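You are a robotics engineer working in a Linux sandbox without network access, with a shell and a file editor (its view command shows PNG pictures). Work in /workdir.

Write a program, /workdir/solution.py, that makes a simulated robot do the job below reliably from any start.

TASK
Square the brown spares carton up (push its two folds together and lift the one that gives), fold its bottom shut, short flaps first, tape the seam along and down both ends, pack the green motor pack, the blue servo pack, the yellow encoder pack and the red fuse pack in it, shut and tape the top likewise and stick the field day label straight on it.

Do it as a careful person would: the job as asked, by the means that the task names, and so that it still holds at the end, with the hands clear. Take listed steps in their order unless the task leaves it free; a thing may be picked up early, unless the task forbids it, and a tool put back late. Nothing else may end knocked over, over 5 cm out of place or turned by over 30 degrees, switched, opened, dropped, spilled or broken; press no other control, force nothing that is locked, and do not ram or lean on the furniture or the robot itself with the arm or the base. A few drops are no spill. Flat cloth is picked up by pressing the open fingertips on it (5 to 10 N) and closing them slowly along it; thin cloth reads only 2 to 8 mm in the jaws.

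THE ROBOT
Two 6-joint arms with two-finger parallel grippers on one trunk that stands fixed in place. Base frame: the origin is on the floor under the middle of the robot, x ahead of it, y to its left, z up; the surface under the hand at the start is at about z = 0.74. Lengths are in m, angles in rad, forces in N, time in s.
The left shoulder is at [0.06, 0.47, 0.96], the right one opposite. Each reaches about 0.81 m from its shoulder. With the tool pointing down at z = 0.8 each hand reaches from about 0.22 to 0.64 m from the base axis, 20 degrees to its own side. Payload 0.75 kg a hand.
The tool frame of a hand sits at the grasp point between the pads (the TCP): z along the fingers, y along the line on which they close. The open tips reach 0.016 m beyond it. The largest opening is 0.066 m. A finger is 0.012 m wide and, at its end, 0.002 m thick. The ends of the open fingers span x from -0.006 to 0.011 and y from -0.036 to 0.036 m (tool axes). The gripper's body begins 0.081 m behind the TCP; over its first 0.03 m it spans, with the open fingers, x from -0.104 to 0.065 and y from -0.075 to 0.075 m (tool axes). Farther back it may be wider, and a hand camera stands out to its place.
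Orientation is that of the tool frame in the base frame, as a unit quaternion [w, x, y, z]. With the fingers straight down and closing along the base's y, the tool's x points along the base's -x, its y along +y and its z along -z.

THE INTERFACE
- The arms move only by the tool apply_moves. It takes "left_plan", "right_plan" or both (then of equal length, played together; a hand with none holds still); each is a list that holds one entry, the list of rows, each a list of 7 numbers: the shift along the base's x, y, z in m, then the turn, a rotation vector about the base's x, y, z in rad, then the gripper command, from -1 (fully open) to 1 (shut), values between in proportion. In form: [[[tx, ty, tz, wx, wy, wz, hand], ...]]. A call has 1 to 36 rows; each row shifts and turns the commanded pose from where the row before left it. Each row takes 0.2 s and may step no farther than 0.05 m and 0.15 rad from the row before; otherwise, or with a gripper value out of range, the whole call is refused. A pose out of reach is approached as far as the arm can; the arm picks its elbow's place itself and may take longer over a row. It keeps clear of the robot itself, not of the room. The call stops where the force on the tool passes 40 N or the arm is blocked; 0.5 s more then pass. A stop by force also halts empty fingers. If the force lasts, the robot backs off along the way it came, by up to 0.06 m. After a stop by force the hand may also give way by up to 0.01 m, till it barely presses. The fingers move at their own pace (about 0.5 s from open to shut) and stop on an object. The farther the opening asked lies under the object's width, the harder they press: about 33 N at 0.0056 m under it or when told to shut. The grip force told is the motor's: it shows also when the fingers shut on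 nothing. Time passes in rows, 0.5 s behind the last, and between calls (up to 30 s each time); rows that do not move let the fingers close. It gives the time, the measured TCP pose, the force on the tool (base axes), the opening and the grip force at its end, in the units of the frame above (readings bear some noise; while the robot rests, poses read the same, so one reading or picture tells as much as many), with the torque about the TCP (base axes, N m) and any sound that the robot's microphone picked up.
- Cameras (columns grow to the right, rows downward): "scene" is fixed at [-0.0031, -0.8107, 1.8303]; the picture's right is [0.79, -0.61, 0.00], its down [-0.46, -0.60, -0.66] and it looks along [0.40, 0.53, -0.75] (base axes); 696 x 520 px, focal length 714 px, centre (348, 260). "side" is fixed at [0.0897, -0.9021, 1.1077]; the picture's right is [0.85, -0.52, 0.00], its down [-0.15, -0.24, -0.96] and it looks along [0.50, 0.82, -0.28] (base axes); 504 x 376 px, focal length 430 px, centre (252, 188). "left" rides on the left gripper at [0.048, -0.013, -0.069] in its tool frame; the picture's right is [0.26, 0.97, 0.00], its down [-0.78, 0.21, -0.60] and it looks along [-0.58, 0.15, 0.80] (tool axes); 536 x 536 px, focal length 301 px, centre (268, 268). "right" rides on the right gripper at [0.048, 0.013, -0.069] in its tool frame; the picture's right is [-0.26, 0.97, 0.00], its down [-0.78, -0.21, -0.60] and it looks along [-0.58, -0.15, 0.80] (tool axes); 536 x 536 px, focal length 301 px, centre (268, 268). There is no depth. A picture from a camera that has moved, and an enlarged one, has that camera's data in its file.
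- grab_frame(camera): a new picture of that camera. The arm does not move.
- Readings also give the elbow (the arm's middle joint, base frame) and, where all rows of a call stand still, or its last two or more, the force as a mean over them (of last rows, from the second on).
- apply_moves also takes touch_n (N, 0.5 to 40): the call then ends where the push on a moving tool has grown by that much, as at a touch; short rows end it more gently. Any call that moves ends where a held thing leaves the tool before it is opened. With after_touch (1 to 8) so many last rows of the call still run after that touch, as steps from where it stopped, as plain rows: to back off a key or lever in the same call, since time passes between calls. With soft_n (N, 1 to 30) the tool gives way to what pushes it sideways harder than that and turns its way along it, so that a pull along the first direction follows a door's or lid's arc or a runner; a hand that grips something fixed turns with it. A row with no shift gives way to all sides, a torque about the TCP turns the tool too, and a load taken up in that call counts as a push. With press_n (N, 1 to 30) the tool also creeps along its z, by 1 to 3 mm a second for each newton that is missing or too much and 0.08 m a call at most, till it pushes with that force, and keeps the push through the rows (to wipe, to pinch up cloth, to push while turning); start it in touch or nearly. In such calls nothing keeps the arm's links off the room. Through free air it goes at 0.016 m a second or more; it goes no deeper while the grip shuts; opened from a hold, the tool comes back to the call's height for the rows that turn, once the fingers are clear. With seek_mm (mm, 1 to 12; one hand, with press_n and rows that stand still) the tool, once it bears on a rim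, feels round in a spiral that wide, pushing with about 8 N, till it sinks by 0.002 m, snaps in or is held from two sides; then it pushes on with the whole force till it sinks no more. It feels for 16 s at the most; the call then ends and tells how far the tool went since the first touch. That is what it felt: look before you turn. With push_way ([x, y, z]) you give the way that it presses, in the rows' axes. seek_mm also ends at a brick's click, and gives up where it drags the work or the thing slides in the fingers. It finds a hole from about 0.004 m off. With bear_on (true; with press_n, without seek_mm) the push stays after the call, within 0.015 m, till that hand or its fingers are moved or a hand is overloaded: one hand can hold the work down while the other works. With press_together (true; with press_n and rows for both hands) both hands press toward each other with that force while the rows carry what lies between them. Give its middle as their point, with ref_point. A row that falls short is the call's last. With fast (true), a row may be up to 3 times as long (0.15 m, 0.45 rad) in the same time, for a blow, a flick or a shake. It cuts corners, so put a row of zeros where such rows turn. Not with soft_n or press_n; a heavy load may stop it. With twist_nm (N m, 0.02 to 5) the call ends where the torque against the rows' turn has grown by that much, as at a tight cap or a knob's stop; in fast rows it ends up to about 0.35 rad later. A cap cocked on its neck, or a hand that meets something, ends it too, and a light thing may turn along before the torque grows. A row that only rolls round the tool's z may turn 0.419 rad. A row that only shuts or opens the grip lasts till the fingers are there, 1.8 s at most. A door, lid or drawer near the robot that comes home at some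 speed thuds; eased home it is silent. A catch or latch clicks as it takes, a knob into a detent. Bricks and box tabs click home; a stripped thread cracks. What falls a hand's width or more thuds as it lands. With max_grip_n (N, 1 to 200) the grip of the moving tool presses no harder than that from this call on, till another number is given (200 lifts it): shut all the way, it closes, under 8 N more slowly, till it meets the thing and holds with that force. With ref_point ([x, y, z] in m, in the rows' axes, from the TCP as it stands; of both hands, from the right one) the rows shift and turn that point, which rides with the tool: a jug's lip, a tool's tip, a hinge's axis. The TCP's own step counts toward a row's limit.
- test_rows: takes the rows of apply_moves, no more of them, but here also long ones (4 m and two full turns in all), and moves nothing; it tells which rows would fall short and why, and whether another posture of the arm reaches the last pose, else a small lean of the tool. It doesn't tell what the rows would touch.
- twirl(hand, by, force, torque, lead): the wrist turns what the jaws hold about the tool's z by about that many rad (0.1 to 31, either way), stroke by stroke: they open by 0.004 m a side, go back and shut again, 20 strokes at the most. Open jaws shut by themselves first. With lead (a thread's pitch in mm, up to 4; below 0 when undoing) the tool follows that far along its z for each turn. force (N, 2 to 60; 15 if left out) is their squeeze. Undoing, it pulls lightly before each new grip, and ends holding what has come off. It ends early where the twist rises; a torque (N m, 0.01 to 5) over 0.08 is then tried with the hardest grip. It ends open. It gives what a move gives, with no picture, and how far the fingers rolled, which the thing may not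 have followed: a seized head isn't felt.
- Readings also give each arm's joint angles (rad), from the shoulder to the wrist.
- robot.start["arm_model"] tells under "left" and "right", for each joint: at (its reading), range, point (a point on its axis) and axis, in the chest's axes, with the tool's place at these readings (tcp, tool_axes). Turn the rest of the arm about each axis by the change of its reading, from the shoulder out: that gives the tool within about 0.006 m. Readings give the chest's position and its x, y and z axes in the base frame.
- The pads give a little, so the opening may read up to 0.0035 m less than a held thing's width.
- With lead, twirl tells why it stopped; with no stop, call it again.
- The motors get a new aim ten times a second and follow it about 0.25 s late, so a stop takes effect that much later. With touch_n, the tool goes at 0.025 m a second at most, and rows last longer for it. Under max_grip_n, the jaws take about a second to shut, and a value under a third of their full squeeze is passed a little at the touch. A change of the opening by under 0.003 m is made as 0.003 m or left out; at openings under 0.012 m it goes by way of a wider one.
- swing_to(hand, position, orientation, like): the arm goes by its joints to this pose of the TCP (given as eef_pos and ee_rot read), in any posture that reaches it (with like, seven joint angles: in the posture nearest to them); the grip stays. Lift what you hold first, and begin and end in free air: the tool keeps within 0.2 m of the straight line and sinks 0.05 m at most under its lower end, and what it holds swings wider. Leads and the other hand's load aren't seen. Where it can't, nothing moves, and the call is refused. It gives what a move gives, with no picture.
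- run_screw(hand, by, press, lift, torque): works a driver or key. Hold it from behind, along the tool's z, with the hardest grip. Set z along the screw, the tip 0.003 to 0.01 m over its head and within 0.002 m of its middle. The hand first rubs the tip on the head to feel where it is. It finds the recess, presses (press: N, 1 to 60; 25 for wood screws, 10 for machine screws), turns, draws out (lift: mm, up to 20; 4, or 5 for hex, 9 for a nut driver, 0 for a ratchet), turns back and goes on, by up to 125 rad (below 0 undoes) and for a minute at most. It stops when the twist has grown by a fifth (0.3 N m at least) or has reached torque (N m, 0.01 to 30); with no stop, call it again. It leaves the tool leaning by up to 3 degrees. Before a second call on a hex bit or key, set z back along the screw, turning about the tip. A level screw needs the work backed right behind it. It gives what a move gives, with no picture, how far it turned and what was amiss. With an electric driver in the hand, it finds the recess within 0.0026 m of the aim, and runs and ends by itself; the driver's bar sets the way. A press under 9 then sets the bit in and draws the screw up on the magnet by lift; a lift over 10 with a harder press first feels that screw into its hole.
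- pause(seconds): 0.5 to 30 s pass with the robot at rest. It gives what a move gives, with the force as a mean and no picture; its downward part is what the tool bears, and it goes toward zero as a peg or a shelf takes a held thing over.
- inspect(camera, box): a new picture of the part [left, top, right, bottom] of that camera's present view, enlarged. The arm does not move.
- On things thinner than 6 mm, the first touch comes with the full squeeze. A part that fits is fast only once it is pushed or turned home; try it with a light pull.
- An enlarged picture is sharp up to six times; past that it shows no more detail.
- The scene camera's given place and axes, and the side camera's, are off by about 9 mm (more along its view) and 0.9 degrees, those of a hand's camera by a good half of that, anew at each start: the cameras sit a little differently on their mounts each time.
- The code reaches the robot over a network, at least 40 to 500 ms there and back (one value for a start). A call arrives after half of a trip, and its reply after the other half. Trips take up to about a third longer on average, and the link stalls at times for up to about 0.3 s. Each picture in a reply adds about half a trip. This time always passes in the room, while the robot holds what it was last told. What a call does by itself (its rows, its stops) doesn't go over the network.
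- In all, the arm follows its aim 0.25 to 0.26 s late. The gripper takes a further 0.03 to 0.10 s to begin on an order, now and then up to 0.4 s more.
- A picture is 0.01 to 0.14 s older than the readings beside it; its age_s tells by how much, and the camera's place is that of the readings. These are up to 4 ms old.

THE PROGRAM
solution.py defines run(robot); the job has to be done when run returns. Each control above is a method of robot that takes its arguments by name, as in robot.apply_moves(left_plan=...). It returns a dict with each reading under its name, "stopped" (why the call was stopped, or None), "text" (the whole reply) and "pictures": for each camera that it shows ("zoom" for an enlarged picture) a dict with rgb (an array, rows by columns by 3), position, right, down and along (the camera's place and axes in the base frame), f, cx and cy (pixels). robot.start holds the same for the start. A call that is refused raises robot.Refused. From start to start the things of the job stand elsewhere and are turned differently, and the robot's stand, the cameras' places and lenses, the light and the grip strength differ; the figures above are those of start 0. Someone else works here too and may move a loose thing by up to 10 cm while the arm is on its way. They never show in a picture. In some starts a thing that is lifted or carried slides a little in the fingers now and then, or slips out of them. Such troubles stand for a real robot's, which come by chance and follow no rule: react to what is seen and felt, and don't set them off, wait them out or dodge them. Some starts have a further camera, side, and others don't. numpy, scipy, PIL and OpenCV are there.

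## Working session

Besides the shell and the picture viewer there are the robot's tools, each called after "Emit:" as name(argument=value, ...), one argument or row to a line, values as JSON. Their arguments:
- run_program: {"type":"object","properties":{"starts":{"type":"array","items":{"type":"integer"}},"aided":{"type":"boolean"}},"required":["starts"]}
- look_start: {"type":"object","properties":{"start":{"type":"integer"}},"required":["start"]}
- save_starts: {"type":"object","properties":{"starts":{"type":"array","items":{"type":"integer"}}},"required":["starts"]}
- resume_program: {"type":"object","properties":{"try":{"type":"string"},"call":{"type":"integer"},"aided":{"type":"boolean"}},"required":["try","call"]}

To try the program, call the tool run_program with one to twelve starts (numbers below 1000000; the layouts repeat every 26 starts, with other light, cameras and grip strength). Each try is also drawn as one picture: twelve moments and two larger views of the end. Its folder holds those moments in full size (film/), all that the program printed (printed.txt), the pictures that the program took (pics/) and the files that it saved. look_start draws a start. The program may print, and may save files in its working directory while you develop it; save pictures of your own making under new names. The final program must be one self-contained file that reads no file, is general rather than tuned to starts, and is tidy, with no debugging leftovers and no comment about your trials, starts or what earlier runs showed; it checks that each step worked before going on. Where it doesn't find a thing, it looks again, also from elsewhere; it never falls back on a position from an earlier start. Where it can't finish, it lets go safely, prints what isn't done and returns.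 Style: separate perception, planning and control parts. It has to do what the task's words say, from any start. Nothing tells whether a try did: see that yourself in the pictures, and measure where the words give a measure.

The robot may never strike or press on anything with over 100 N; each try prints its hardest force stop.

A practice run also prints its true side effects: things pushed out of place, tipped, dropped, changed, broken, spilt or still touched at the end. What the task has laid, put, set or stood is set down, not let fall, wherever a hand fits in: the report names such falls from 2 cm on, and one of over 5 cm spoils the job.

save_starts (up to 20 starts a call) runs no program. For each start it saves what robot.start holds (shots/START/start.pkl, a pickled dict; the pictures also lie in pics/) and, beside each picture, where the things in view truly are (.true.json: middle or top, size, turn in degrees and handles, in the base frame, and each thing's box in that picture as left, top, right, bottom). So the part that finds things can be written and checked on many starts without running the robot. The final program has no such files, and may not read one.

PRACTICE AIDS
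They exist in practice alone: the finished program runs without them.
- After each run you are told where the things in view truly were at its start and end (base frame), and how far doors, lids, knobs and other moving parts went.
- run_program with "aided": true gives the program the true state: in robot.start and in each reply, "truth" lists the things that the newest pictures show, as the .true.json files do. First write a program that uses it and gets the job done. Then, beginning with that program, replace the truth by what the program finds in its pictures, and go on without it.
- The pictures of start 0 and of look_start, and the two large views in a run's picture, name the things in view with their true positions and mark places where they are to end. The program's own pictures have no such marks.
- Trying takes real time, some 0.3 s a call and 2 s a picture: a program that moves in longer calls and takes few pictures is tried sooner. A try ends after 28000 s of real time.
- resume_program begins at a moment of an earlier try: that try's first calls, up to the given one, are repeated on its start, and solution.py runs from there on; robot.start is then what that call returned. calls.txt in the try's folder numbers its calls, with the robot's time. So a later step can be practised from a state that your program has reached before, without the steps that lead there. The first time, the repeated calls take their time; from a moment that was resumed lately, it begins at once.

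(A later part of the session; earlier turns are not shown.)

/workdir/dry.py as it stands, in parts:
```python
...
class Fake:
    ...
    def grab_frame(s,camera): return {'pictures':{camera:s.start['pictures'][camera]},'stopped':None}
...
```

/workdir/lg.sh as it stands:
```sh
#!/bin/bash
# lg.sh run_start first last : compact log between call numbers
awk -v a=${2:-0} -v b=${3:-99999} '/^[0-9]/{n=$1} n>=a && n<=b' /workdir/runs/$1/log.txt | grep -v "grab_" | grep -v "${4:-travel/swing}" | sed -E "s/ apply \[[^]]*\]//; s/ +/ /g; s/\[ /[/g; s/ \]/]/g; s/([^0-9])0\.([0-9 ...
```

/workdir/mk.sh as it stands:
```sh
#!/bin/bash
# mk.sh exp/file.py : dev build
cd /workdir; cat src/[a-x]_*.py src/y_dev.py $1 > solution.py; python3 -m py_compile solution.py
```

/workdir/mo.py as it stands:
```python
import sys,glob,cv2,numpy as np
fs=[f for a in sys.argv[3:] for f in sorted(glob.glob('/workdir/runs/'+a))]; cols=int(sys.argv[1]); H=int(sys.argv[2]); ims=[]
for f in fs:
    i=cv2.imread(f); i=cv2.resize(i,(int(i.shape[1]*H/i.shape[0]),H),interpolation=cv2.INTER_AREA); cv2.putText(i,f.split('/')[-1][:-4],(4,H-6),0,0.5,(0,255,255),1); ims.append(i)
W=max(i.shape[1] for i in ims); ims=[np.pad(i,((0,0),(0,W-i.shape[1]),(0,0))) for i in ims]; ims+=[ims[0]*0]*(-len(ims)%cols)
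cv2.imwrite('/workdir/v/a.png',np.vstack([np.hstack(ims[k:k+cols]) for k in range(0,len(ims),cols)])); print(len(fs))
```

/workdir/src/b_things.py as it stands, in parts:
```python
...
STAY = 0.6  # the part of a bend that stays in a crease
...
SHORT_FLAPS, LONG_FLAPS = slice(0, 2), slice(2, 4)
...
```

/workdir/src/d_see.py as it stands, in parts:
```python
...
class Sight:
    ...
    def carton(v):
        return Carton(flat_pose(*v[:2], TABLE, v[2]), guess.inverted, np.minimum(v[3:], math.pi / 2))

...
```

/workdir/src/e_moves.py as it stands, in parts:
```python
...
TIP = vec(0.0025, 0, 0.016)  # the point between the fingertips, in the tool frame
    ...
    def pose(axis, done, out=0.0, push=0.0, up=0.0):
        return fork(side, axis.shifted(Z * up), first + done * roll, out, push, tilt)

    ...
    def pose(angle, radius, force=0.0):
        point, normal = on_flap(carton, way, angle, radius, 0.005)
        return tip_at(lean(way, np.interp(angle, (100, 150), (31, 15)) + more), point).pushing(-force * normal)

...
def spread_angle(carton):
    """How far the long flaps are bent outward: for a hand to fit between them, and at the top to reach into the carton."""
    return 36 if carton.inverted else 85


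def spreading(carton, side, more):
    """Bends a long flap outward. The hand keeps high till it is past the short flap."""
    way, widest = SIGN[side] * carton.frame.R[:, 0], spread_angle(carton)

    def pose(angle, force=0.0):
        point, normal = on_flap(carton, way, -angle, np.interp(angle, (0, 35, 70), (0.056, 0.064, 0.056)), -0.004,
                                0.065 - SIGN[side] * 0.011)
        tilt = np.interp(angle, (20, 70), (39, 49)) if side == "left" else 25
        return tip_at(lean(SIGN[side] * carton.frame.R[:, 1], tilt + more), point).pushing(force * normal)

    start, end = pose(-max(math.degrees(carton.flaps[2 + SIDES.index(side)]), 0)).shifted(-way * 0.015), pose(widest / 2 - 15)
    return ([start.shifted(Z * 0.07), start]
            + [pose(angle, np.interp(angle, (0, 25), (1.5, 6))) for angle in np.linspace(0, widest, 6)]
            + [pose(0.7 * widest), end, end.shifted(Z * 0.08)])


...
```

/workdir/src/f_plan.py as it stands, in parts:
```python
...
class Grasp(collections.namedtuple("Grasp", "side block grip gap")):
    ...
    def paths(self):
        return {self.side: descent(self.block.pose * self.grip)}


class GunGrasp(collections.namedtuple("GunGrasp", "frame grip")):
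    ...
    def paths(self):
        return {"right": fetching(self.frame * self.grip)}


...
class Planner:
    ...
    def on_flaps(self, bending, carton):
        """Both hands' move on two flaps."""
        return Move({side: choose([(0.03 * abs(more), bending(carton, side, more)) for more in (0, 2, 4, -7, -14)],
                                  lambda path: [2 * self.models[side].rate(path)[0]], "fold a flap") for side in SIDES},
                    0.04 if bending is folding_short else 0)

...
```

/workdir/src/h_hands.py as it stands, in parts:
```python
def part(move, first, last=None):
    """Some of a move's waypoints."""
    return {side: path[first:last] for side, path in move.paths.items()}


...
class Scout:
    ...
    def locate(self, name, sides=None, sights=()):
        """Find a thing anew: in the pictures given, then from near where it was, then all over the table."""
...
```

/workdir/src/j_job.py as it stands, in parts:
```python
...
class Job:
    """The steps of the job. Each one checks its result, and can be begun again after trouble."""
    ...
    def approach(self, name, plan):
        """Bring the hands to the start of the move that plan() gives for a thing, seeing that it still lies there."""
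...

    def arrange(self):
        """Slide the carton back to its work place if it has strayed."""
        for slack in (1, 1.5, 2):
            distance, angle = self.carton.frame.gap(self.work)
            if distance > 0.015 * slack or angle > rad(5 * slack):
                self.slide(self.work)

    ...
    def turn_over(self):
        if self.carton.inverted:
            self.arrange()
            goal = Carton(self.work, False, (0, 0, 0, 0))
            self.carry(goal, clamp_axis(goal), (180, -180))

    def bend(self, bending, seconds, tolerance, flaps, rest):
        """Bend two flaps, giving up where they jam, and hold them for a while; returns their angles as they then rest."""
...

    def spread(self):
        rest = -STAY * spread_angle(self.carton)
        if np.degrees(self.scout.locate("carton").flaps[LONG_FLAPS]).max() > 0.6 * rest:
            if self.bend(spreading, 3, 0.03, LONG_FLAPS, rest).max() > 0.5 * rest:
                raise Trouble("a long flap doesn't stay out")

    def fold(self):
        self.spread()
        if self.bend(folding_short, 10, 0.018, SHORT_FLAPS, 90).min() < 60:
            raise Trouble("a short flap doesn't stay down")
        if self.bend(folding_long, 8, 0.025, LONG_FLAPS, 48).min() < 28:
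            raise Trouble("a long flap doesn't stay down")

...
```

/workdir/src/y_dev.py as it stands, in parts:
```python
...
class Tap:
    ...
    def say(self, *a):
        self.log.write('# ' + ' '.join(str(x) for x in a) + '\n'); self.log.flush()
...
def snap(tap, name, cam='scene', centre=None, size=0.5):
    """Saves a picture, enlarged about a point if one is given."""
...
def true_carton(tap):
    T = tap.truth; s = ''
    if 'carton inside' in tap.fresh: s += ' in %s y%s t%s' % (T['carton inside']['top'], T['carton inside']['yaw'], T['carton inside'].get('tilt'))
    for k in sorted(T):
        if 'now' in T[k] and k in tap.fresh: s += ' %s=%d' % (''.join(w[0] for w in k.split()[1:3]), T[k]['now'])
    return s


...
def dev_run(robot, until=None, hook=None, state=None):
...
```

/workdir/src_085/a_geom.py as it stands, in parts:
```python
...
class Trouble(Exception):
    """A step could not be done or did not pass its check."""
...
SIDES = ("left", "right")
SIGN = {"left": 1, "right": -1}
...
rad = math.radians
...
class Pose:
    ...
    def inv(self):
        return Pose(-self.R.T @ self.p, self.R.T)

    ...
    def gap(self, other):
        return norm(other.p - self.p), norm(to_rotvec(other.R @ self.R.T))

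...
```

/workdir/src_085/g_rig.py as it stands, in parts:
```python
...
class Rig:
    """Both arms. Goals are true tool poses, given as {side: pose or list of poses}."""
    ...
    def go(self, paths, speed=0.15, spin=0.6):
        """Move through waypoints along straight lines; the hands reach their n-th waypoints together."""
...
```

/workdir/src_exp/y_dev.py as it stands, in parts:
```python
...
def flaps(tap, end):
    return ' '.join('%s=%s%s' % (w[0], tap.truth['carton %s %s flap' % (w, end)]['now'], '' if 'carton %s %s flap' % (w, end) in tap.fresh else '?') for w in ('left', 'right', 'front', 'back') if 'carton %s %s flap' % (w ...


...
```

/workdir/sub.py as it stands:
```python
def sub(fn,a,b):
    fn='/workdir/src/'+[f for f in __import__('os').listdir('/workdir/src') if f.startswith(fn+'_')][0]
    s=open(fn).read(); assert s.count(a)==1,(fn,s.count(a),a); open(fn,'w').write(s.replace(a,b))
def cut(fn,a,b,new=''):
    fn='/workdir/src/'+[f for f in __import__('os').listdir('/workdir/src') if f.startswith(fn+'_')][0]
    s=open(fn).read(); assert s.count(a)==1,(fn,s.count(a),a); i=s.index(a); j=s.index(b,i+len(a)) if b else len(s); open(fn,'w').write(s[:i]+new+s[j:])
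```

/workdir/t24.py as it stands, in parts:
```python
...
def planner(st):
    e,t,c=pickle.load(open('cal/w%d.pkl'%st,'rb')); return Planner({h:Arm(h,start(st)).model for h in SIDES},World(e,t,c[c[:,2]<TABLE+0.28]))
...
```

View /workdir/v/a.png

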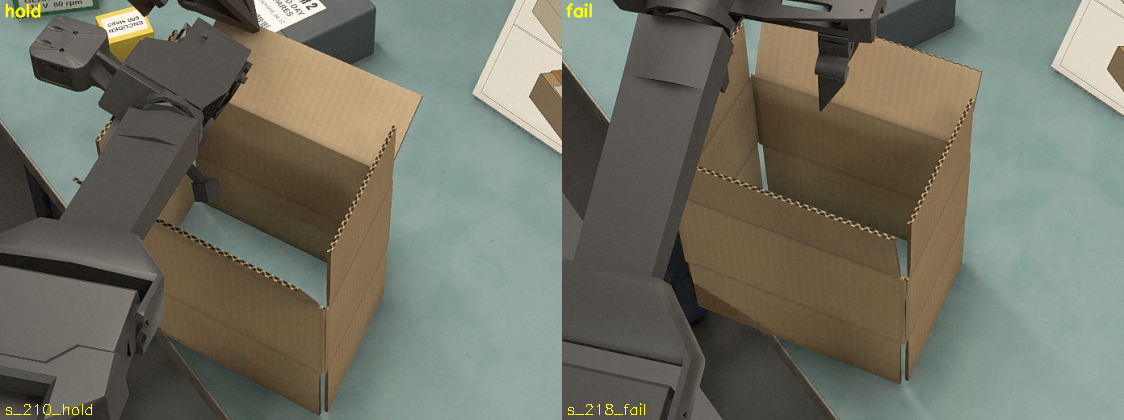

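```bash
cd /workdir && cat > exp/q4.py <<'EOF'
def hook(job,tap):
    job.scout.locate('carton')
    c=job.carton
    move=job.approach("carton", lambda: job.planner.on_flaps(spreading, job.carton))
    def tell(t):
        tap.grab_frame(camera='scene')
        tap.say(t, true_carton(tap), 'tips', *[(1000*c.frame.inv()(job.rig[s].pose(TIP))).round() for s in SIDES])
    tell('above')
    for k in range(1,len(move.paths['left'])):
        job.rig.go(part(move,k,k+1),0.045); tell(k)
        if k in (1,2,3,7): snap(tap,'k%d'%k,'scene',job.carton.frame((0,0,0.17)),0.4); snap(tap,'l%d'%k,'left'); snap(tap,'r%d'%k,'right')
    return True
def run(robot):
    dev_run(robot, hook=hook, state='085_start0:188')
EOF
./mk.sh exp/q4.py
```

```text
(no output)
```

Emit:
resume_program(
  try="085_start0",
  call=188,
  aided=true,
)

```text
start 0: the program ran to its end; ended at 320 s after 44 calls; force stops 0; side effects: none; picture: runs/089_start0/film.png
truly, at the start (base frame, m): green motor pack middle [0.368, -0.038, 0.76], turned -35.0 degrees; brown spares carton inside top [0.482, -0.208, 0.818], turned -84.0 degrees; blue servo pack middle [0.516, -0.033, 0.757], turned 90.0 degrees; yellow encoder pack middle [0.45, 0.188, 0.759], turned 167.0 degrees; red fuse pack middle [0.363, 0.071, 0.752], turned -14.0 degrees; field day label middle [0.581, 0.077, 0.815], turned -91.0 degrees; brown spares carton back bottom flap middle [0.455, -0.362, 0.751], turned to 0.0 degrees (shut 90.0, open 0.0); brown spares carton right bottom flap middle [0.463, -0.397, 0.744], turned to -0.0 degrees (shut 90.0, open 0.0); brown spares carton back wall middle [0.543, -0.352, 0.751], turned to 178.0 degrees (shut 90.0, open 0.0); brown spares carton right wall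 middle [0.547, -0.387, 0.744], turned to 2.0 degrees (shut 90.0, open 0.0); brown spares carton front bottom flap middle [0.438, -0.213, 0.742], turned to 0.0 degrees (shut 90.0, open 0.0); brown spares carton left bottom flap middle [0.438, -0.178, 0.748], turned to 0.0 degrees (shut 90.0, open 0.0); label feeder middle [0.617, 0.076, 0.777], turned -91.0 degrees; brown spares carton back top flap middle [0.631, -0.342, 0.751], turned to 0.0 degrees (shut 90.0, open 0.0); brown spares carton right top flap middle [0.631, -0.378, 0.744], turned to -0.0 degrees (shut 90.0, open 0.0); brown spares carton left wall middle [0.522, -0.168, 0.748], turned to 2.0 degrees (shut 90.0, open 0.0)
truly, at the end (base frame, m): brown spares carton middle [0.308, -0.215, 0.866], turned -66.0 degrees; green motor pack middle [0.421, 0.301, 0.76], turned -25.0 degrees; brown spares carton inside top [0.378, -0.184, 0.911], turned -66.0 degrees; blue servo pack middle [0.343, 0.42, 0.757], turned 170.0 degrees; yellow encoder pack middle [0.45, 0.188, 0.759], turned 167.0 degrees; red fuse pack middle [0.461, 0.404, 0.752], turned 170.0 degrees; field day label middle [0.581, 0.077, 0.815], turned -91.0 degrees; brown spares carton front bottom flap middle [0.301, -0.218, 0.955], turned to -11.1 degrees (shut 90.0, open 0.0); brown spares carton back bottom flap middle [0.458, -0.142, 0.953], turned to -20.4 degrees (shut 90.0, open 0.0); brown spares carton left bottom flap middle [0.332, -0.079, 0.951], turned to 0.0 degrees (shut 90.0, open 0.0); brown spares carton right bottom flap middle [0.422, -0.283, 0.951], turned to -0.0 degrees (shut 90.0, open 0.0); brown spares carton back wall middle [0.446, -0.147, 0.866], turned to 87.4 degrees (shut 90.0, open 0.0); brown spares carton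 left wall middle [0.332, -0.079, 0.866], turned to 92.6 degrees (shut 90.0, open 0.0); brown spares carton right wall middle [0.422, -0.283, 0.866], turned to 92.6 degrees (shut 90.0, open 0.0); brown spares carton front top flap middle [0.308, -0.215, 0.778], turned to 0.6 degrees (shut 90.0, open 0.0); brown spares carton left top flap middle [0.332, -0.079, 0.782], turned to 0.0 degrees (shut 90.0, open 0.0)
truly, parts that move: brown spares carton back bottom flap turns from 90 (shut) to 0 (open) degrees: 0 at the start, -45.2 to 0 on the way, -20.4 at the end; brown spares carton right bottom flap turns from 90 (shut) to 0 (open) degrees: -0 at the start, -0 to -0 on the way, -0 at the end; brown spares carton back wall turns from 90 (shut) to 0 (open) degrees: 178 at the start, 80.1 to 178 on the way, 87.4 at the end; brown spares carton right wall turns from 90 (shut) to 0 (open) degrees: 2 at the start, 2 to 99.9 on the way, 92.6 at the end; brown spares carton front bottom flap turns from 90 (shut) to 0 (open) degrees: 0 at the start, -28.5 to 0.2 on the way, -11.1 at the end; brown spares carton left bottom flap turns from 90 (shut) to 0 (open) degrees: 0 at the start, 0 to 0 on the way, 0 at the end; brown spares carton back top flap turns from 90 (shut) to 0 (open) degrees: 0 at the start, -0.6 to 1.1 on the way, 1 at the end; brown spares carton right top flap turns from 90 (shut) to 0 (open) degrees: -0 at the start, -0 to -0 on the way, -0 at the end
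```

```bash
cd /workdir && grep "^#" runs/089_start0/log.txt | cut -c1-230; python3 mo.py 3 330 "089_start0/s_*[123].png"
```

```text
# find_carton  carton(0.397 -0.179 30.9) inv [24.  3.  1.  2.] 0.2s TRUE in [0.392, -0.173, 0.911] y-60.0 tNone bb=0 bw=92 fb=0 ft=0 lb=0 lt=0 lw=87 rb=0 rw=87
# above  in [0.392, -0.173, 0.911] y-60.0 tNone bb=0 bw=92 fb=0 ft=0 lb=0 lt=0 lw=87 rb=0 rw=87 tips [ 58.  53. 307.] [-56.  74. 302.]
# 1  in [0.392, -0.173, 0.911] y-60.0 tNone bb=0 bw=92 fb=0 ft=0 lb=0 lt=0 lw=87 rb=0 rw=87 tips [ 58.  54. 236.] [-58.  74. 234.]
# 2  in [0.388, -0.179, 0.911] y-63.0 tNone bb=-6 bt=0 bw=89 fb=-6 ft=0 lb=0 lw=90 rb=0 rw=90 tips [ 66.  54. 236.] [-74.  75. 233.]
# 3  in [0.384, -0.192, 0.911] y-70.0 tNone bb=-10 bt=0 bw=81 fb=-9 ft=0 lb=0 lw=98 rb=0 rw=98 tips [ 73.  55. 236.] [-83.  75. 233.]
# 4  in [0.383, -0.195, 0.911] y-70.0 tNone bb=-14 bt=0 bw=80 fb=-14 ft=0 lb=0 lw=99 rb=0 rw=99 tips [ 78.  54. 235.] [-92.  74. 232.]
# 5  in [0.381, -0.197, 0.911] y-69.0 tNone bb=-24 bt=0 bw=80 fb=-18 ft=0 lb=0 lw=99 rb=0 rw=99 tips [ 85.  55. 232.] [-101.   74.  231.]
# 6  in [0.379, -0.195, 0.911] y-67.0 tNone bb=-36 bt=0 bw=82 fb=-21 ft=0 lb=0 lw=97 rb=0 rw=97 tips [ 92.  54. 227.] [-108.   72.  229.]
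# 7  in [0.378, -0.195, 0.911] y-66.0 tNone bb=-44 bt=0 bw=83 fb=-28 ft=0 lb=0 lw=96 rb=0 rw=96 tips [ 97.  54. 222.] [-116.   73.  227.]
# 8  in [0.38, -0.189, 0.911] y-66.0 tNone bb=-27 bt=1 bw=85 fb=-16 ft=0 lb=0 lw=94 rb=0 rw=94 tips [ 92.  54. 236.] [-98.  75. 235.]
# 9  in [0.378, -0.184, 0.911] y-66.0 tNone bb=-20 bt=1 bw=87 fb=-11 ft=0 lb=0 lw=92 rb=0 rw=92 tips [ 75.  54. 237.] [-77.  75. 234.]
# 10  in [0.378, -0.184, 0.911] y-66.0 tNone bb=-20 bw=87 fb=-11 ft=0 lb=0 lt=0 lw=92 rb=0 rw=92 tips [ 76.  55. 317.] [-76.  75. 314.]
9
```

View /workdir/v/a.png

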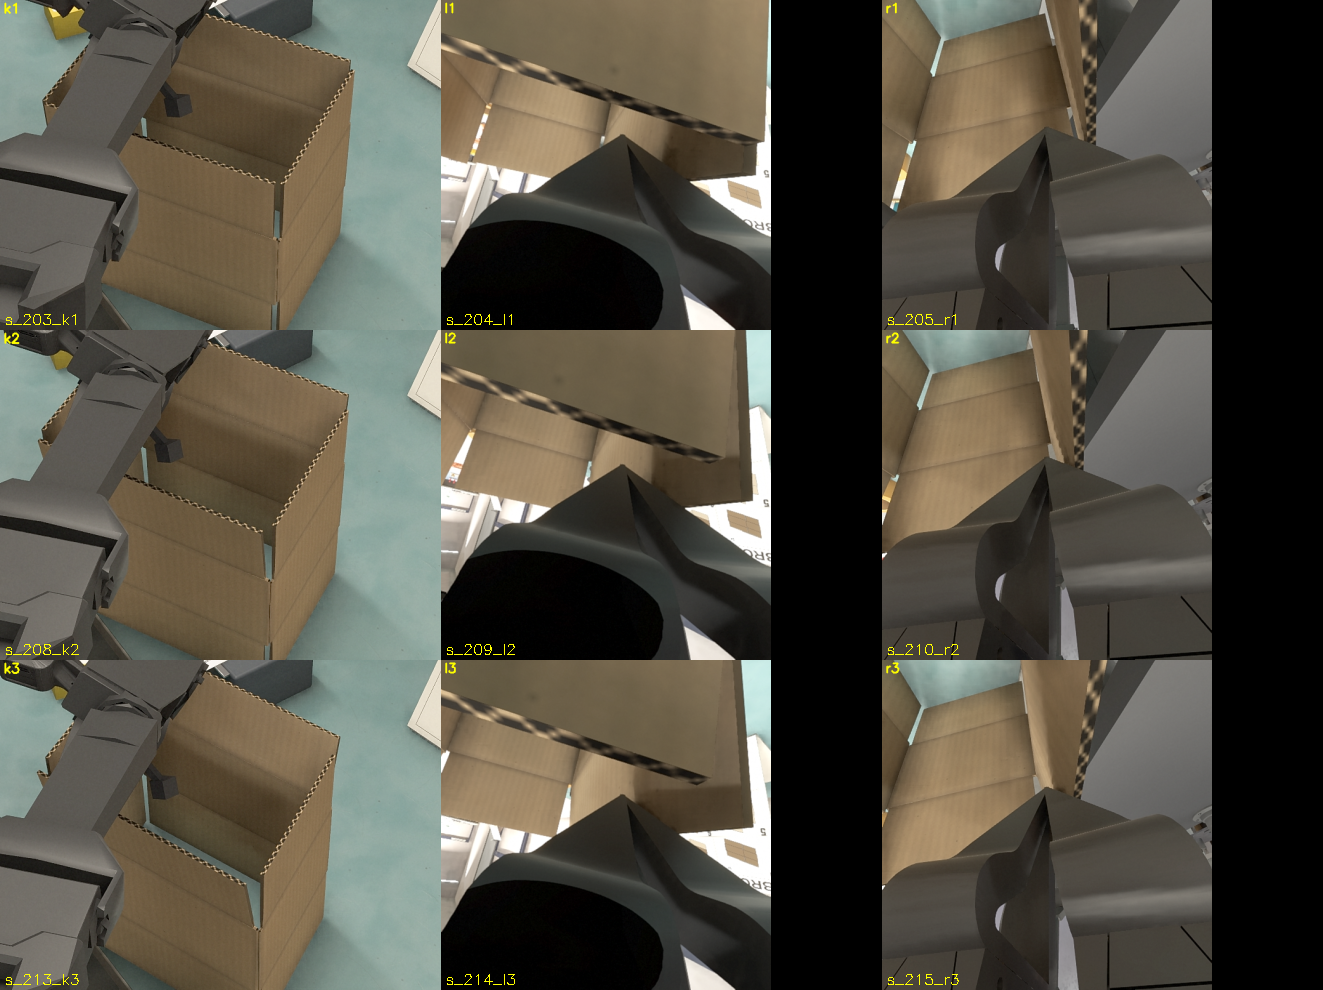

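```bash
cd /workdir && cat > /tmp/ed.py <<'EOF'
from sub import *
sub('e', "0.065 - SIGN[side] * 0.011)", "0.068 - SIGN[side] * 0.02)")
sub('e', "[pose(angle, np.interp(angle, (0, 25), (1.5, 6))) for angle in np.linspace(0, widest, 6)]", "[pose(angle, np.interp(angle, (0, 25), (1.5, 6)) + 2 * SIGN[side]) for angle in np.linspace(0, widest, 6)]")
sub('e', "return 36 if carton.inverted else 85", "return 40 if carton.inverted else 85")
cut('j', "    def spread(self):", "    def fold(self):", '''    def spread(self):
        def bent_out(angles):
            return angles.sum() < rest and angles.max() < rest + 28

        rest = -STAY * spread_angle(self.carton)
        if not bent_out(np.degrees(self.scout.locate("carton").flaps[LONG_FLAPS])):
            if not bent_out(self.bend(spreading, 3, 0.03, LONG_FLAPS, rest)):
                raise Trouble("a long flap doesn't stay out")

''')
EOF
PYTHONPATH=. python3 /tmp/ed.py; cat > exp/q4.py <<'EOF'
def hook(job,tap):
    p=Rig.pause
    def pause(self,s):
        p(self,s); snap(tap,'hold','scene',job.carton.frame((0,0,0.15)),0.5); tap.say('held',true_carton(tap))
    Rig.pause=pause
    e=Job.expect
    def expect(self,sides,tol,c):
        if 'jam' in c: tap.grab_frame(camera='scene'); tap.say(true_carton(tap), *[(1000*job.carton.frame.inv()(job.rig[s].pose(TIP))).round() for s in SIDES])
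        e(self,sides,tol,c)
    Job.expect=expect
    try: job.fold()
    except Trouble as e: print(e)
    snap(tap,'end','scene',job.carton.frame((0,0,0.15)),0.5)
    return True
def run(robot):
    dev_run(robot, hook=hook, state='085_start0:188')
EOF
./mk.sh exp/q4.py
```

```text
(no output)
```

Emit:
resume_program(
  try="085_start0",
  call=188,
  aided=true,
)

```text
start 0: the program ran to its end; ended at 359 s after 52 calls; force stops 1, the hardest at 44 N; side effects: sp carton right bottom is still touched; picture: runs/090_start0/film.png
truly, at the start (base frame, m): green motor pack middle [0.368, -0.038, 0.76], turned -35.0 degrees; brown spares carton inside top [0.482, -0.208, 0.818], turned -84.0 degrees; blue servo pack middle [0.516, -0.033, 0.757], turned 90.0 degrees; yellow encoder pack middle [0.45, 0.188, 0.759], turned 167.0 degrees; red fuse pack middle [0.363, 0.071, 0.752], turned -14.0 degrees; field day label middle [0.581, 0.077, 0.815], turned -91.0 degrees; brown spares carton back bottom flap middle [0.455, -0.362, 0.751], turned to 0.0 degrees (shut 90.0, open 0.0); brown spares carton right bottom flap middle [0.463, -0.397, 0.744], turned to -0.0 degrees (shut 90.0, open 0.0); brown spares carton back wall middle [0.543, -0.352, 0.751], turned to 178.0 degrees (shut 90.0, open 0.0); brown spares carton right wall middle [0.547, -0.387, 0.744], turned to 2.0 degrees (shut 90.0, open 0.0); brown spares carton front bottom flap middle [0.438, -0.213, 0.742], turned to 0.0 degrees (shut 90.0, open 0.0); brown spares carton left bottom flap middle [0.438, -0.178, 0.748], turned to 0.0 degrees (shut 90.0, open 0.0); label feeder middle [0.617, 0.076, 0.777], turned -91.0 degrees; brown spares carton back top flap middle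 [0.631, -0.342, 0.751], turned to 0.0 degrees (shut 90.0, open 0.0); brown spares carton right top flap middle [0.631, -0.378, 0.744], turned to -0.0 degrees (shut 90.0, open 0.0); brown spares carton left wall middle [0.522, -0.168, 0.748], turned to 2.0 degrees (shut 90.0, open 0.0)
truly, at the end (base frame, m): brown spares carton middle [0.293, -0.237, 0.867], turned -26.0 degrees; green motor pack middle [0.421, 0.301, 0.76], turned -25.0 degrees; brown spares carton inside top [0.327, -0.167, 0.91], turned -26.0 degrees; blue servo pack middle [0.343, 0.42, 0.757], turned 170.0 degrees; yellow encoder pack middle [0.45, 0.188, 0.759], turned 167.0 degrees; red fuse pack middle [0.461, 0.404, 0.752], turned 170.0 degrees; field day label middle [0.581, 0.077, 0.815], turned -91.0 degrees; brown spares carton right bottom flap middle [0.448, -0.231, 0.95], turned to -0.7 degrees (shut 90.0, open 0.0); brown spares carton left bottom flap middle [0.248, -0.132, 0.95], turned to 1.3 degrees (shut 90.0, open 0.0); brown spares carton right wall middle [0.447, -0.232, 0.865], turned to 70.7 degrees (shut 90.0, open 0.0); brown spares carton back bottom flap middle [0.41, -0.11, 0.947], turned to -27.7 degrees (shut 90.0, open 0.0); brown spares carton front bottom flap middle [0.291, -0.241, 0.956], turned to -10.5 degrees (shut 90.0, open 0.0); brown spares carton left wall middle [0.247, -0.133, 0.866], turned to 70.7 degrees (shut 90.0, open 0.0); brown spares carton back wall middle [0.401, -0.128, 0.864], turned to 109.3 degrees (shut 90.0, open 0.0); brown spares carton right top flap middle [0.447, -0.236, 0.781], turned to -2.6 degrees (shut 90.0, open 0.0); brown spares carton back top flap middle [0.395, -0.14, 0.776], turned to 15.7 degrees (shut 90.0, open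 0.0)
truly, parts that move: brown spares carton back bottom flap turns from 90 (shut) to 0 (open) degrees: 0 at the start, -61.9 to 0 on the way, -27.7 at the end; brown spares carton right bottom flap turns from 90 (shut) to 0 (open) degrees: -0 at the start, -0.8 to 7.3 on the way, -0.7 at the end; brown spares carton back wall turns from 90 (shut) to 0 (open) degrees: 178 at the start, 85.3 to 178 on the way, 109.3 at the end; brown spares carton right wall turns from 90 (shut) to 0 (open) degrees: 2 at the start, 2 to 87.7 on the way, 70.7 at the end; brown spares carton front bottom flap turns from 90 (shut) to 0 (open) degrees: 0 at the start, -31.6 to 0.2 on the way, -10.5 at the end; brown spares carton left bottom flap turns from 90 (shut) to 0 (open) degrees: 0 at the start, 0 to 3.9 on the way, 1.3 at the end; brown spares carton back top flap turns from 90 (shut) to 0 (open) degrees: 0 at the start, -1.3 to 15.7 on the way, 15.7 at the end; brown spares carton right top flap turns from 90 (shut) to 0 (open) degrees: -0 at the start, -2.7 to -0 on the way, -2.6 at the end
stopped in row 3 (right hand): the force on the tool passed its limit at 44 N (the readings are from after the stop); the commanded pose is now the measured one
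```

```bash
cd /workdir && grep "^#" runs/090_start0/log.txt | sed 's/ [blfr]t=-\?[01]\b//g; s/tNone//' | cut -c1-200; python3 mo.py 4 300 "090_start0/s_*.png"
```

```text
# find_carton  carton(0.398 -0.179 31.1) inv [24.  4.  1.  1.] 0.2s TRUE in [0.392, -0.173, 0.911] y-60.0  bb=0 bw=92 fb=0 lb=0 lw=87 rb=0 rw=87
#  in [0.394, -0.183, 0.911] y-65.0  bb=-13 bw=85 fb=-13 lb=0 lw=94 rb=0 [ 81.  49. 234.] [-78.  86. 234.]
#  in [0.388, -0.183, 0.911] y-63.0  bb=-33 bw=87 fb=-22 lb=0 lw=92 rb=0 [100.  50. 228.] [-99.  86. 231.]
#  in [0.384, -0.18, 0.911] y-59.0  bb=-61 bw=91 fb=-31 lb=0 lw=88 rb=0 [120.  52. 214.] [-114.   84.  226.]
# held  in [0.351, -0.183, 0.911] y-46.0  bb=-27 bw=92 fb=-10 lb=0 lw=87 rb=0
# find_carton  carton(0.357 -0.185 44.5) inv [ -5.   2. -25. -11.] 0.2s TRUE in [0.351, -0.183, 0.911] y-46.0  bb=-27 bw=92 fb=-10 lb=0 lw=87 rb=0 rw=87
# find_carton  carton(0.315 -0.190 66.7) inv [  1. -12. -20.  10.] 0.3s TRUE in [0.31, -0.184, 0.911] y-25.0  bb=-27 bw=112 fb=-10 lb=1 lw=67 rb=0 rw=67
# TROUBLE stopped in row 3 (right hand): the force on the tool passed its limit at 44 N (the readings are from after the stop); the commanded pose is now the measured one
2
```

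View /workdir/v/a.png

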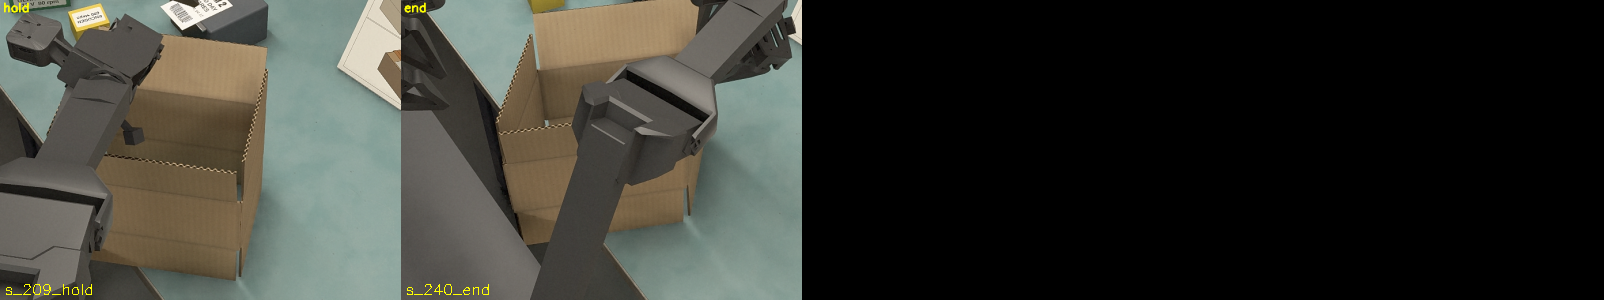

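```bash
cd /workdir && W=200 ./lg.sh 090_start0 205 250 "inspe"; ls runs/090_start0/film; python3 mo.py 4 300 "090_start0/film/*" >/dev/null
```

```text
# in [.388, -.183, .911] y-63.0 tNone bb=-33 bt=0 bw=87 fb=-22 ft=0 lb=0 lt=0 lw=92 rb=0 [100. 50. 228.] [-99. 86. 231.]
206 310s fold/spread/bend |l p[.468 -.065 .967] e[3 6 -13] f[2 -8 4] g0 |r p[.259 -.17 .982] e[2 -4 -1] f[6 3 4] g0
# in [.384, -.18, .911] y-59.0 tNone bb=-61 bt=-1 bw=91 fb=-31 ft=1 lb=0 lt=0 lw=88 rb=0 [120. 52. 214.] [-114. 84. 226.]
208 pause {'seconds': 3} 314s bend/pause/pause |l p[.495 -.041 .966] e[30 30 -15] f[3 -3 -1] g0 |r p[.252 -.169 .98] e[-5 -2 -4] f[1 1 0] g0
# held in [.351, -.183, .911] y-46.0 tNone bb=-27 bt=0 bw=92 fb=-10 ft=1 lb=0 lt=0 lw=87 rb=0
210 317s fold/spread/bend |l p[.434 -.091 1.07] e[-1 -1 2] f[0 0 1] g0 |r p[.289 -.15 1.07] e[1 -2 0] f[1 0 -2] g0
211 319s begin/travel/swing |l p[.28 .043 1.111] e[-1 -2 0] f[2 -4 2] g0
212 320s begin/travel/set_jaws |l p[.28 .045 1.11] e[-1 0 -1] f[3 -4 2] g66
214 323s begin/travel/swing |r p[.264 -.297 1.189] e[-1 -1 2] f[0 0 -1] g0
215 324s begin/travel/set_jaws |r p[.265 -.298 1.191] e[0 -2 3] f[1 1 0] g66
# find_carton carton(.357 -.185 44.5) inv [-5. 2. -25. -11.] .2s TRUE in [.351, -.183, .911] y-46.0 tNone bb=-27 bt=0 bw=92 fb=-10 lb=0 lt=0 lw=87 rb=0 rw=87
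217 326s begin/travel/swing |l p[.242 -.072 1.022] e[-3 -2 2] f[-1 4 -1] g66
218 327s begin/travel/set_jaws |l p[.243 -.074 1.022] e[-2 -3 2] f[-1 6 -2] g45
219 330s begin/travel/swing |r p[.469 -.302 1.021] e[0 -2 1] f[-5 -1 -1] g66
220 331s begin/travel/set_jaws |r p[.47 -.301 1.021] e[1 -1 2] f[-5 -1 -1] g45
224 334s slide/carry/reach |l p[.256 -.085 .862] e[-1 -2 2] f[0 0 1] g45 |r p[.457 -.287 .86] e[0 -1 1] f[1 0 1] g45
225 334s carry/reach/settle |l p[.258 -.084 .859] e[0 -1 0] f[-1 -1 2] g45
226 336s arrange/slide/carry |l p[.266 -.104 .853] e[-6 -5 3] f[-10 16 3] g45 |r p[.443 -.279 .854] e[2 -8 4] f[14 -8 1] g45
227 339s arrange/slide/carry |l p[.349 -.083 .861] e[9 -7 11] f[-2 4 2] g45 |r p[.446 -.264 .853] e[-14 21 4] f[3 0 2] g45
228 340s arrange/slide/carry |l p[.349 -.084 .861] e[9 -8 13] f[0 -1 2] g45 |r p[.448 -.263 .853] e[-13 21 5] f[1 -1 10] g45
229 343s arrange/slide/carry |l p[.319 -.042 1.018] e[-1 -1 -2] f[0 0 -2] g45 |r p[.48 -.32 1.018] e[0 -1 -1] f[2 0 -2] g45
230 344s begin/travel/swing |l p[.282 .047 1.112] e[0 -1 -1] f[1 -1 -2] g45
231 345s begin/travel/set_jaws |l p[.282 .048 1.113] e[0 0 1] f[0 0 -2] g66
233 348s begin/travel/swing |r p[.266 -.295 1.189] e[-1 -2 0] f[4 2 2] g45
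234 350s begin/travel/set_jaws |r p[.266 -.295 1.189] e[-1 -2 0] f[0 0 1] g66
# find_carton carton(.315 -.190 66.7) inv [1. -12. -20. 10.] .3s TRUE in [.31, -.184, .911] y-25.0 tNone bb=-27 bt=1 bw=112 fb=-10 lb=1 lt=0 lw=67 rb=0 rw=67
236 352s begin/travel/swing |l p[.161 -.124 1.022] e[-6 2 2] f[0 8 -4] g66
237 353s begin/travel/set_jaws |l p[.163 -.126 1.023] e[-4 0 3] f[0 10 -3] g45
238 357s begin/travel/swing |r p[.426 -.274 1.06] e[0 -1 0] f[-6 -2 -2] g66
239 359s begin/travel/swing STOP=stopped in row 3 (right hand): the force on the tool passed its limit at 44 N ;  |r p[.459 -.246 .998] e[-3 7 59] f[2 -1 7] g66 || stopped in row 3 (right hand): the f
# TROUBLE stopped in row 3 (right hand): the force on the tool passed its limit at 44 N ; 
00_295s.png
01_305s.png
02_305s.png
03_308s.png
04_309s.png
05_311s.png
06_311s.png
07_327s.png
08_332s.png
09_350s.png
10_350s.png
11_359s.png
```

View /workdir/v/a.png

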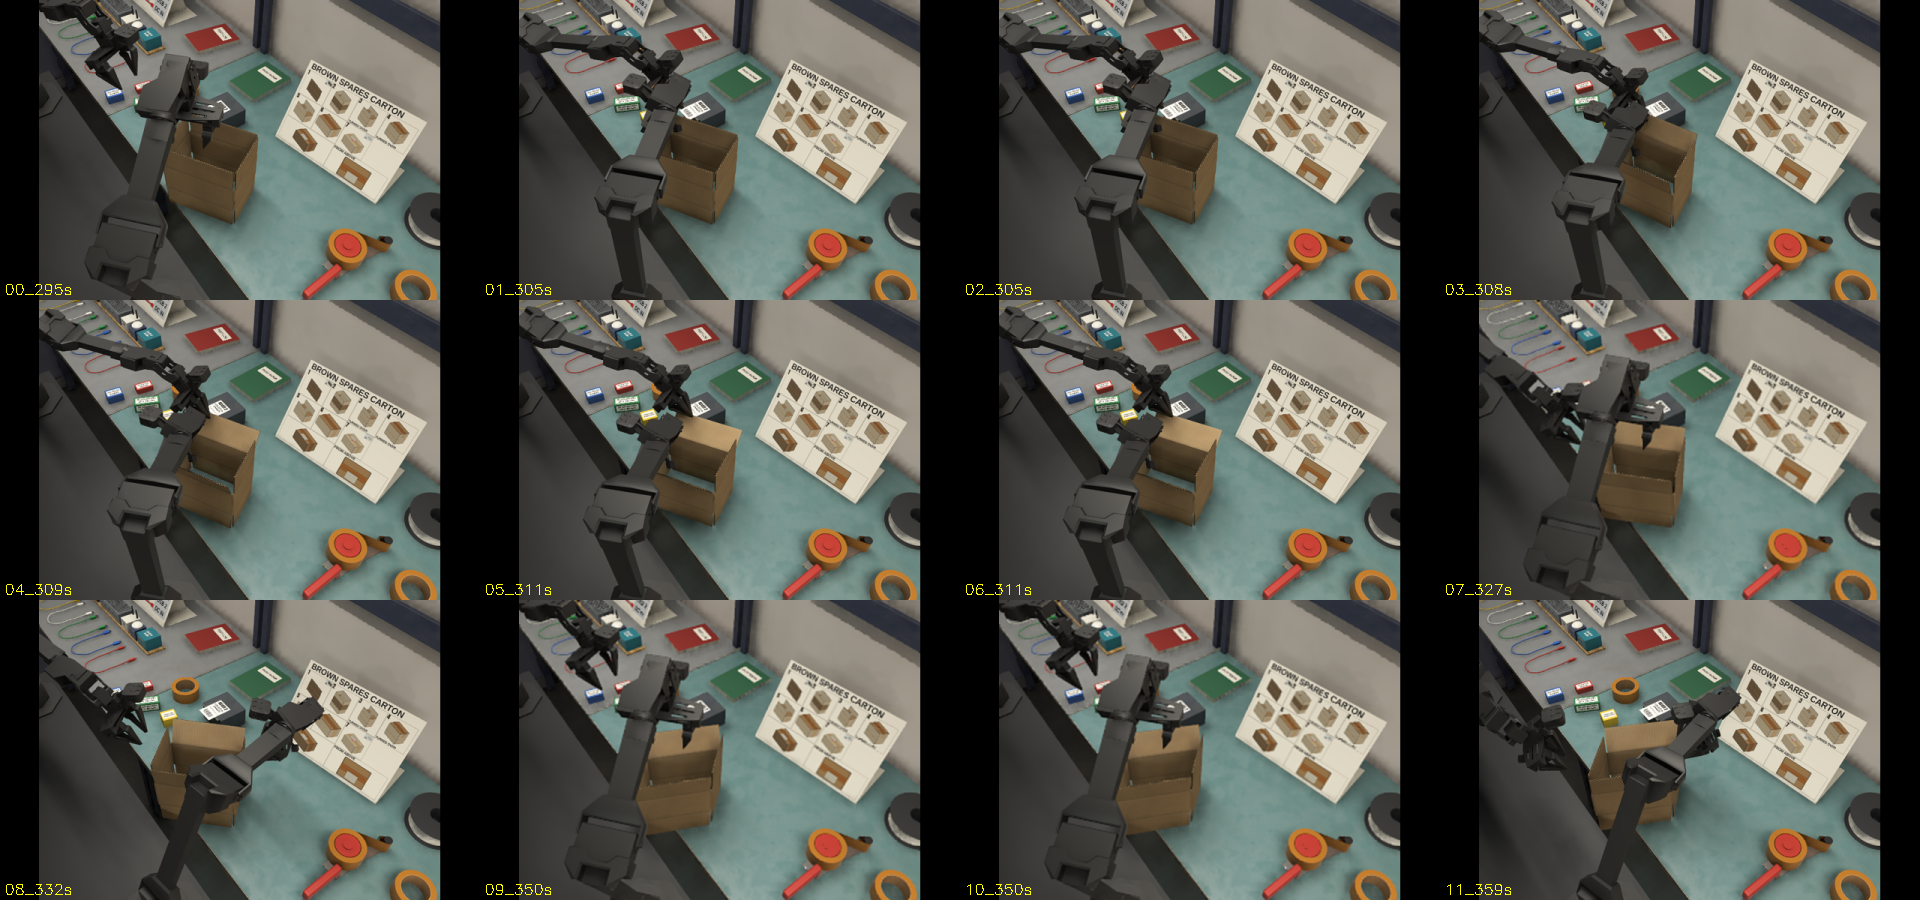

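```bash
cd /workdir && cat > /tmp/ed.py <<'EOF'
from sub import *
sub('e', "(1.5, 6)) + 2 * SIGN[side])", "(1.5, 5)))")
sub('e', "return 40 if carton.inverted else 85", "return 28 if carton.inverted else 85")
sub('e', "(0.056, 0.064, 0.056)", "(0.056, 0.061, 0.056)")
cut('j', "    def spread(self):", "    def fold(self):", '''    def spread(self):
        rest = -STAY * spread_angle(self.carton)
        if self.scout.locate("carton").flaps[LONG_FLAPS].max() > rad(-30):
            if self.bend(spreading, 3, 0.03, LONG_FLAPS, rest).max() > rest + 26:
                raise Trouble("a long flap doesn't stay out")

''')
sub('j', '''    def arrange(self):
        """Slide the carton back to its work place if it has strayed."""
        for slack in (1, 1.5, 2):
            distance, angle = self.carton.frame.gap(self.work)
            if distance > 0.015 * slack or angle > rad(5 * slack):
''', '''    def arrange(self, least=1.0):
        """Slide the carton back to its work place if it has strayed."""
        for slack in (least, least + 0.5, least + 1):
            distance, angle = self.carton.frame.gap(self.work)
            if distance > 0.015 * slack or angle > rad(5 * slack):
''')
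sub('j', '''        self.arrange()
        move = self.approach("carton", lambda: self.planner.on_flaps''', '''        self.arrange(1 if self.tries else 1.7)
        move = self.approach("carton", lambda: self.planner.on_flaps''')
EOF
PYTHONPATH=. python3 /tmp/ed.py; ./mk.sh exp/q4.py
```

```text
(no output)
```

Emit:
resume_program(
  try="085_start0",
  call=188,
  aided=true,
)

```text
start 0: the program ran to its end; ended at 406 s after 96 calls; force stops 0; side effects: none; picture: runs/091_start0/film.png
truly, at the start (base frame, m): green motor pack middle [0.368, -0.038, 0.76], turned -35.0 degrees; brown spares carton inside top [0.482, -0.208, 0.818], turned -84.0 degrees; blue servo pack middle [0.516, -0.033, 0.757], turned 90.0 degrees; yellow encoder pack middle [0.45, 0.188, 0.759], turned 167.0 degrees; red fuse pack middle [0.363, 0.071, 0.752], turned -14.0 degrees; field day label middle [0.581, 0.077, 0.815], turned -91.0 degrees; brown spares carton back bottom flap middle [0.455, -0.362, 0.751], turned to 0.0 degrees (shut 90.0, open 0.0); brown spares carton right bottom flap middle [0.463, -0.397, 0.744], turned to -0.0 degrees (shut 90.0, open 0.0); brown spares carton back wall middle [0.543, -0.352, 0.751], turned to 178.0 degrees (shut 90.0, open 0.0); brown spares carton right wall middle [0.547, -0.387, 0.744], turned to 2.0 degrees (shut 90.0, open 0.0); brown spares carton front bottom flap middle [0.438, -0.213, 0.742], turned to 0.0 degrees (shut 90.0, open 0.0); brown spares carton left bottom flap middle [0.438, -0.178, 0.748], turned to 0.0 degrees (shut 90.0, open 0.0); label feeder middle [0.617, 0.076, 0.777], turned -91.0 degrees; brown spares carton back top flap middle [0.631, -0.342, 0.751], turned to 0.0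 degrees (shut 90.0, open 0.0); brown spares carton right top flap middle [0.631, -0.378, 0.744], turned to -0.0 degrees (shut 90.0, open 0.0); brown spares carton left wall middle [0.522, -0.168, 0.748], turned to 2.0 degrees (shut 90.0, open 0.0)
truly, at the end (base frame, m): brown spares carton middle [0.325, -0.221, 0.866], turned -52.0 degrees; green motor pack middle [0.421, 0.301, 0.76], turned -25.0 degrees; brown spares carton inside top [0.386, -0.174, 0.911], turned -52.0 degrees; blue servo pack middle [0.343, 0.42, 0.757], turned 170.0 degrees; yellow encoder pack middle [0.45, 0.188, 0.759], turned 167.0 degrees; red fuse pack middle [0.461, 0.404, 0.752], turned 170.0 degrees; field day label middle [0.581, 0.077, 0.815], turned -91.0 degrees; brown spares carton left bottom flap middle [0.341, -0.116, 0.912], turned to 91.7 degrees (shut 90.0, open 0.0); brown spares carton front bottom flap middle [0.349, -0.202, 0.94], turned to 53.0 degrees (shut 90.0, open 0.0); brown spares carton left wall middle [0.318, -0.085, 0.866], turned to 89.6 degrees (shut 90.0, open 0.0); brown spares carton back bottom flap middle [0.423, -0.146, 0.94], turned to 53.0 degrees (shut 90.0, open 0.0); brown spares carton right bottom flap middle [0.431, -0.232, 0.91], turned to 94.1 degrees (shut 90.0, open 0.0); brown spares carton back wall middle [0.447, -0.127, 0.866], turned to 90.4 degrees (shut 90.0, open 0.0); brown spares carton left top flap middle [0.318, -0.085, 0.782], turned to -0.0 degrees (shut 90.0, open 0.0); brown spares carton right wall middle [0.455, -0.262, 0.866], turned to 89.6 degrees (shut 90.0, open 0.0); brown spares carton back top flap middle [0.446, -0.128, 0.778], turned to 1.7 degrees (shut 90.0, open 0.0)
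truly, parts that move: brown spares carton back bottom flap turns from 90 (shut) to 0 (open) degrees: 0 at the start, -32.8 to 90.5 on the way, 53 at the end; brown spares carton right bottom flap turns from 90 (shut) to 0 (open) degrees: -0 at the start, -0 to 155.3 on the way, 94.1 at the end; brown spares carton back wall turns from 90 (shut) to 0 (open) degrees: 178 at the start, 89.5 to 178 on the way, 90.4 at the end; brown spares carton right wall turns from 90 (shut) to 0 (open) degrees: 2 at the start, 2 to 90.5 on the way, 89.6 at the end; brown spares carton front bottom flap turns from 90 (shut) to 0 (open) degrees: 0 at the start, -23.9 to 90.6 on the way, 53 at the end; brown spares carton left bottom flap turns from 90 (shut) to 0 (open) degrees: 0 at the start, 0 to 151.3 on the way, 91.7 at the end; brown spares carton back top flap turns from 90 (shut) to 0 (open) degrees: 0 at the start, -0.6 to 4.9 on the way, 1.7 at the end; brown spares carton right top flap turns from 90 (shut) to 0 (open) degrees: -0 at the start, -0 to -0 on the way, -0 at the end
```

```bash
cd /workdir && grep "^#" runs/091_start0/log.txt | sed 's/ [blfr]t=-\?[01]\b//g; s/tNone//; s/0\././g' | cut -c1-170; python3 mo.py 4 300 "091_start0/s_*.png"
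```

```text
# find_carton  carton(.397 -.179 31.1) inv [24.  3.  1.  2.] .2s TRUE in [.392, -.173, .911] y-6.0  bb=0 bw=92 fb=0 lb=0 lw=87 rb=0 rw=87
#  in [.388, -.176, .911] y-61.0  bb=-8 bw=91 fb=-9 lb=0 lw=88 rb=0 [ 72.  47. 24.] [-79.  86. 231.]
#  in [.385, -.181, .911] y-62.0  bb=-15 bw=89 fb=-16 lb=0 lw=90 rb=0 [ 76.  47. 241.] [-92.  85. 231.]
#  in [.383, -.182, .911] y-61.0  bb=-32 bw=89 fb=-23 lb=0 lw=90 rb=0 [ 95.  48. 233.] [-105.   85.  228.]
# held  in [.383, -.182, .911] y-61.0  bb=-32 bw=89 fb=-23 lb=0 lw=90 rb=0
# find_carton  carton(.386 -.182 3.0) inv [  6.   3. -15. -13.] .2s TRUE in [.383, -.178, .911] y-61.0  bb=-15 bw=91 fb=-10 lb=0 lw=88 rb=0 rw=88
#  in [.383, -.179, .911] y-58.0  bb=-15 bw=91 fb=-10 lb=13 lw=88 rb=12 rw=88 [ -1. 102. 232.] [  -1. -104.  229.]
#  in [.383, -.179, .911] y-58.0  bb=-15 bw=91 fb=-10 lb=41 lw=88 rb=41 rw=88 [ -.  73. 218.] [ -2. -77. 214.]
#  in [.383, -.178, .911] y-58.0  bb=-15 bw=91 fb=-10 lb=73 lw=88 rb=74 rw=88 [ -1.  56. 192.] [ -2. -59. 19.]
#  in [.382, -.177, .911] y-58.0  bb=-15 bw=92 fb=-10 lb=60 lw=87 rb=59 rw=87 [ -3.  59. 202.] [ -1. -64. 202.]
#  in [.382, -.177, .911] y-58.0  bb=-15 bw=92 fb=-10 lb=43 lw=87 rb=43 rw=87 [ -.  9. 198.] [ -1. -92. 201.]
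#  in [.381, -.177, .911] y-58.0  bb=-15 bw=92 fb=-10 lb=96 lw=88 rb=88 rw=88 [  .  82. 174.] [ -2. -8. 178.]
#  in [.381, -.177, .911] y-58.0  bb=-15 bw=92 fb=-10 lb=140 lw=88 rb=126 rw=88 [  1.  85. 15.] [ -2. -78. 158.]
#  in [.381, -.175, .911] y-58.0  bb=-15 bw=92 fb=-10 lb=149 lw=87 rb=152 rw=87 [  1.  89. 146.] [ -1. -85. 146.]
#  in [.381, -.173, .911] y-58.0  bb=-15 bw=91 fb=-10 lb=151 lw=88 rb=155 rw=88 [  3.  94. 146.] [  1. -83. 145.]
# held  in [.381, -.173, .911] y-58.0  bb=-15 bw=91 fb=-10 lb=151 lw=89 rb=155 rw=89
# find_carton  carton(.385 -.177 33.4) inv [ 9.  9. -15. -14.] .3s TRUE in [.383, -.175, .911] y-58.0  bb=-15 bw=90 fb=-10 lb=91 lw=89 rb=94 rw=89
#  in [.38, -.175, .911] y-54.0  bb=-3 bw=92 fb=0 lb=91 lw=87 rb=94 rw=87 [ 99.  32. 224.] [-97.  65. 23.]
#  bb=20 bw=92 fb=18 lb=91 lw=87 rb=94 rw=87 [ 7.  33. 222.] [-67.  61. 23.]
#  bb=33 bw=92 fb=40 lb=91 lw=87 rb=94 rw=87 [ 59.  33. 215.] [-47.  64. 22.]
#  in [.388, -.176, .911] y-51.0  bb=59 bt=3 bw=89 fb=68 lb=91 lw=90 rb=94 rw=90 [ 44.  32. 201.] [-32.  64. 20.]
#  bb=90 bt=4 bw=89 fb=90 lb=93 lw=90 rb=94 rw=90 [ 23.  33. 181.] [-25.  65. 181.]
# held  bb=90 bw=89 fb=90 lb=93 lw=90 rb=94 rw=90
# find_carton  carton(.388 -.174 39.2) inv [84. 86. 57. 65.] .2s TRUE in [.386, -.174, .911] y-52.0  bb=53 bw=90 fb=53 lb=91 lw=89 rb=94 rw=89
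4
```

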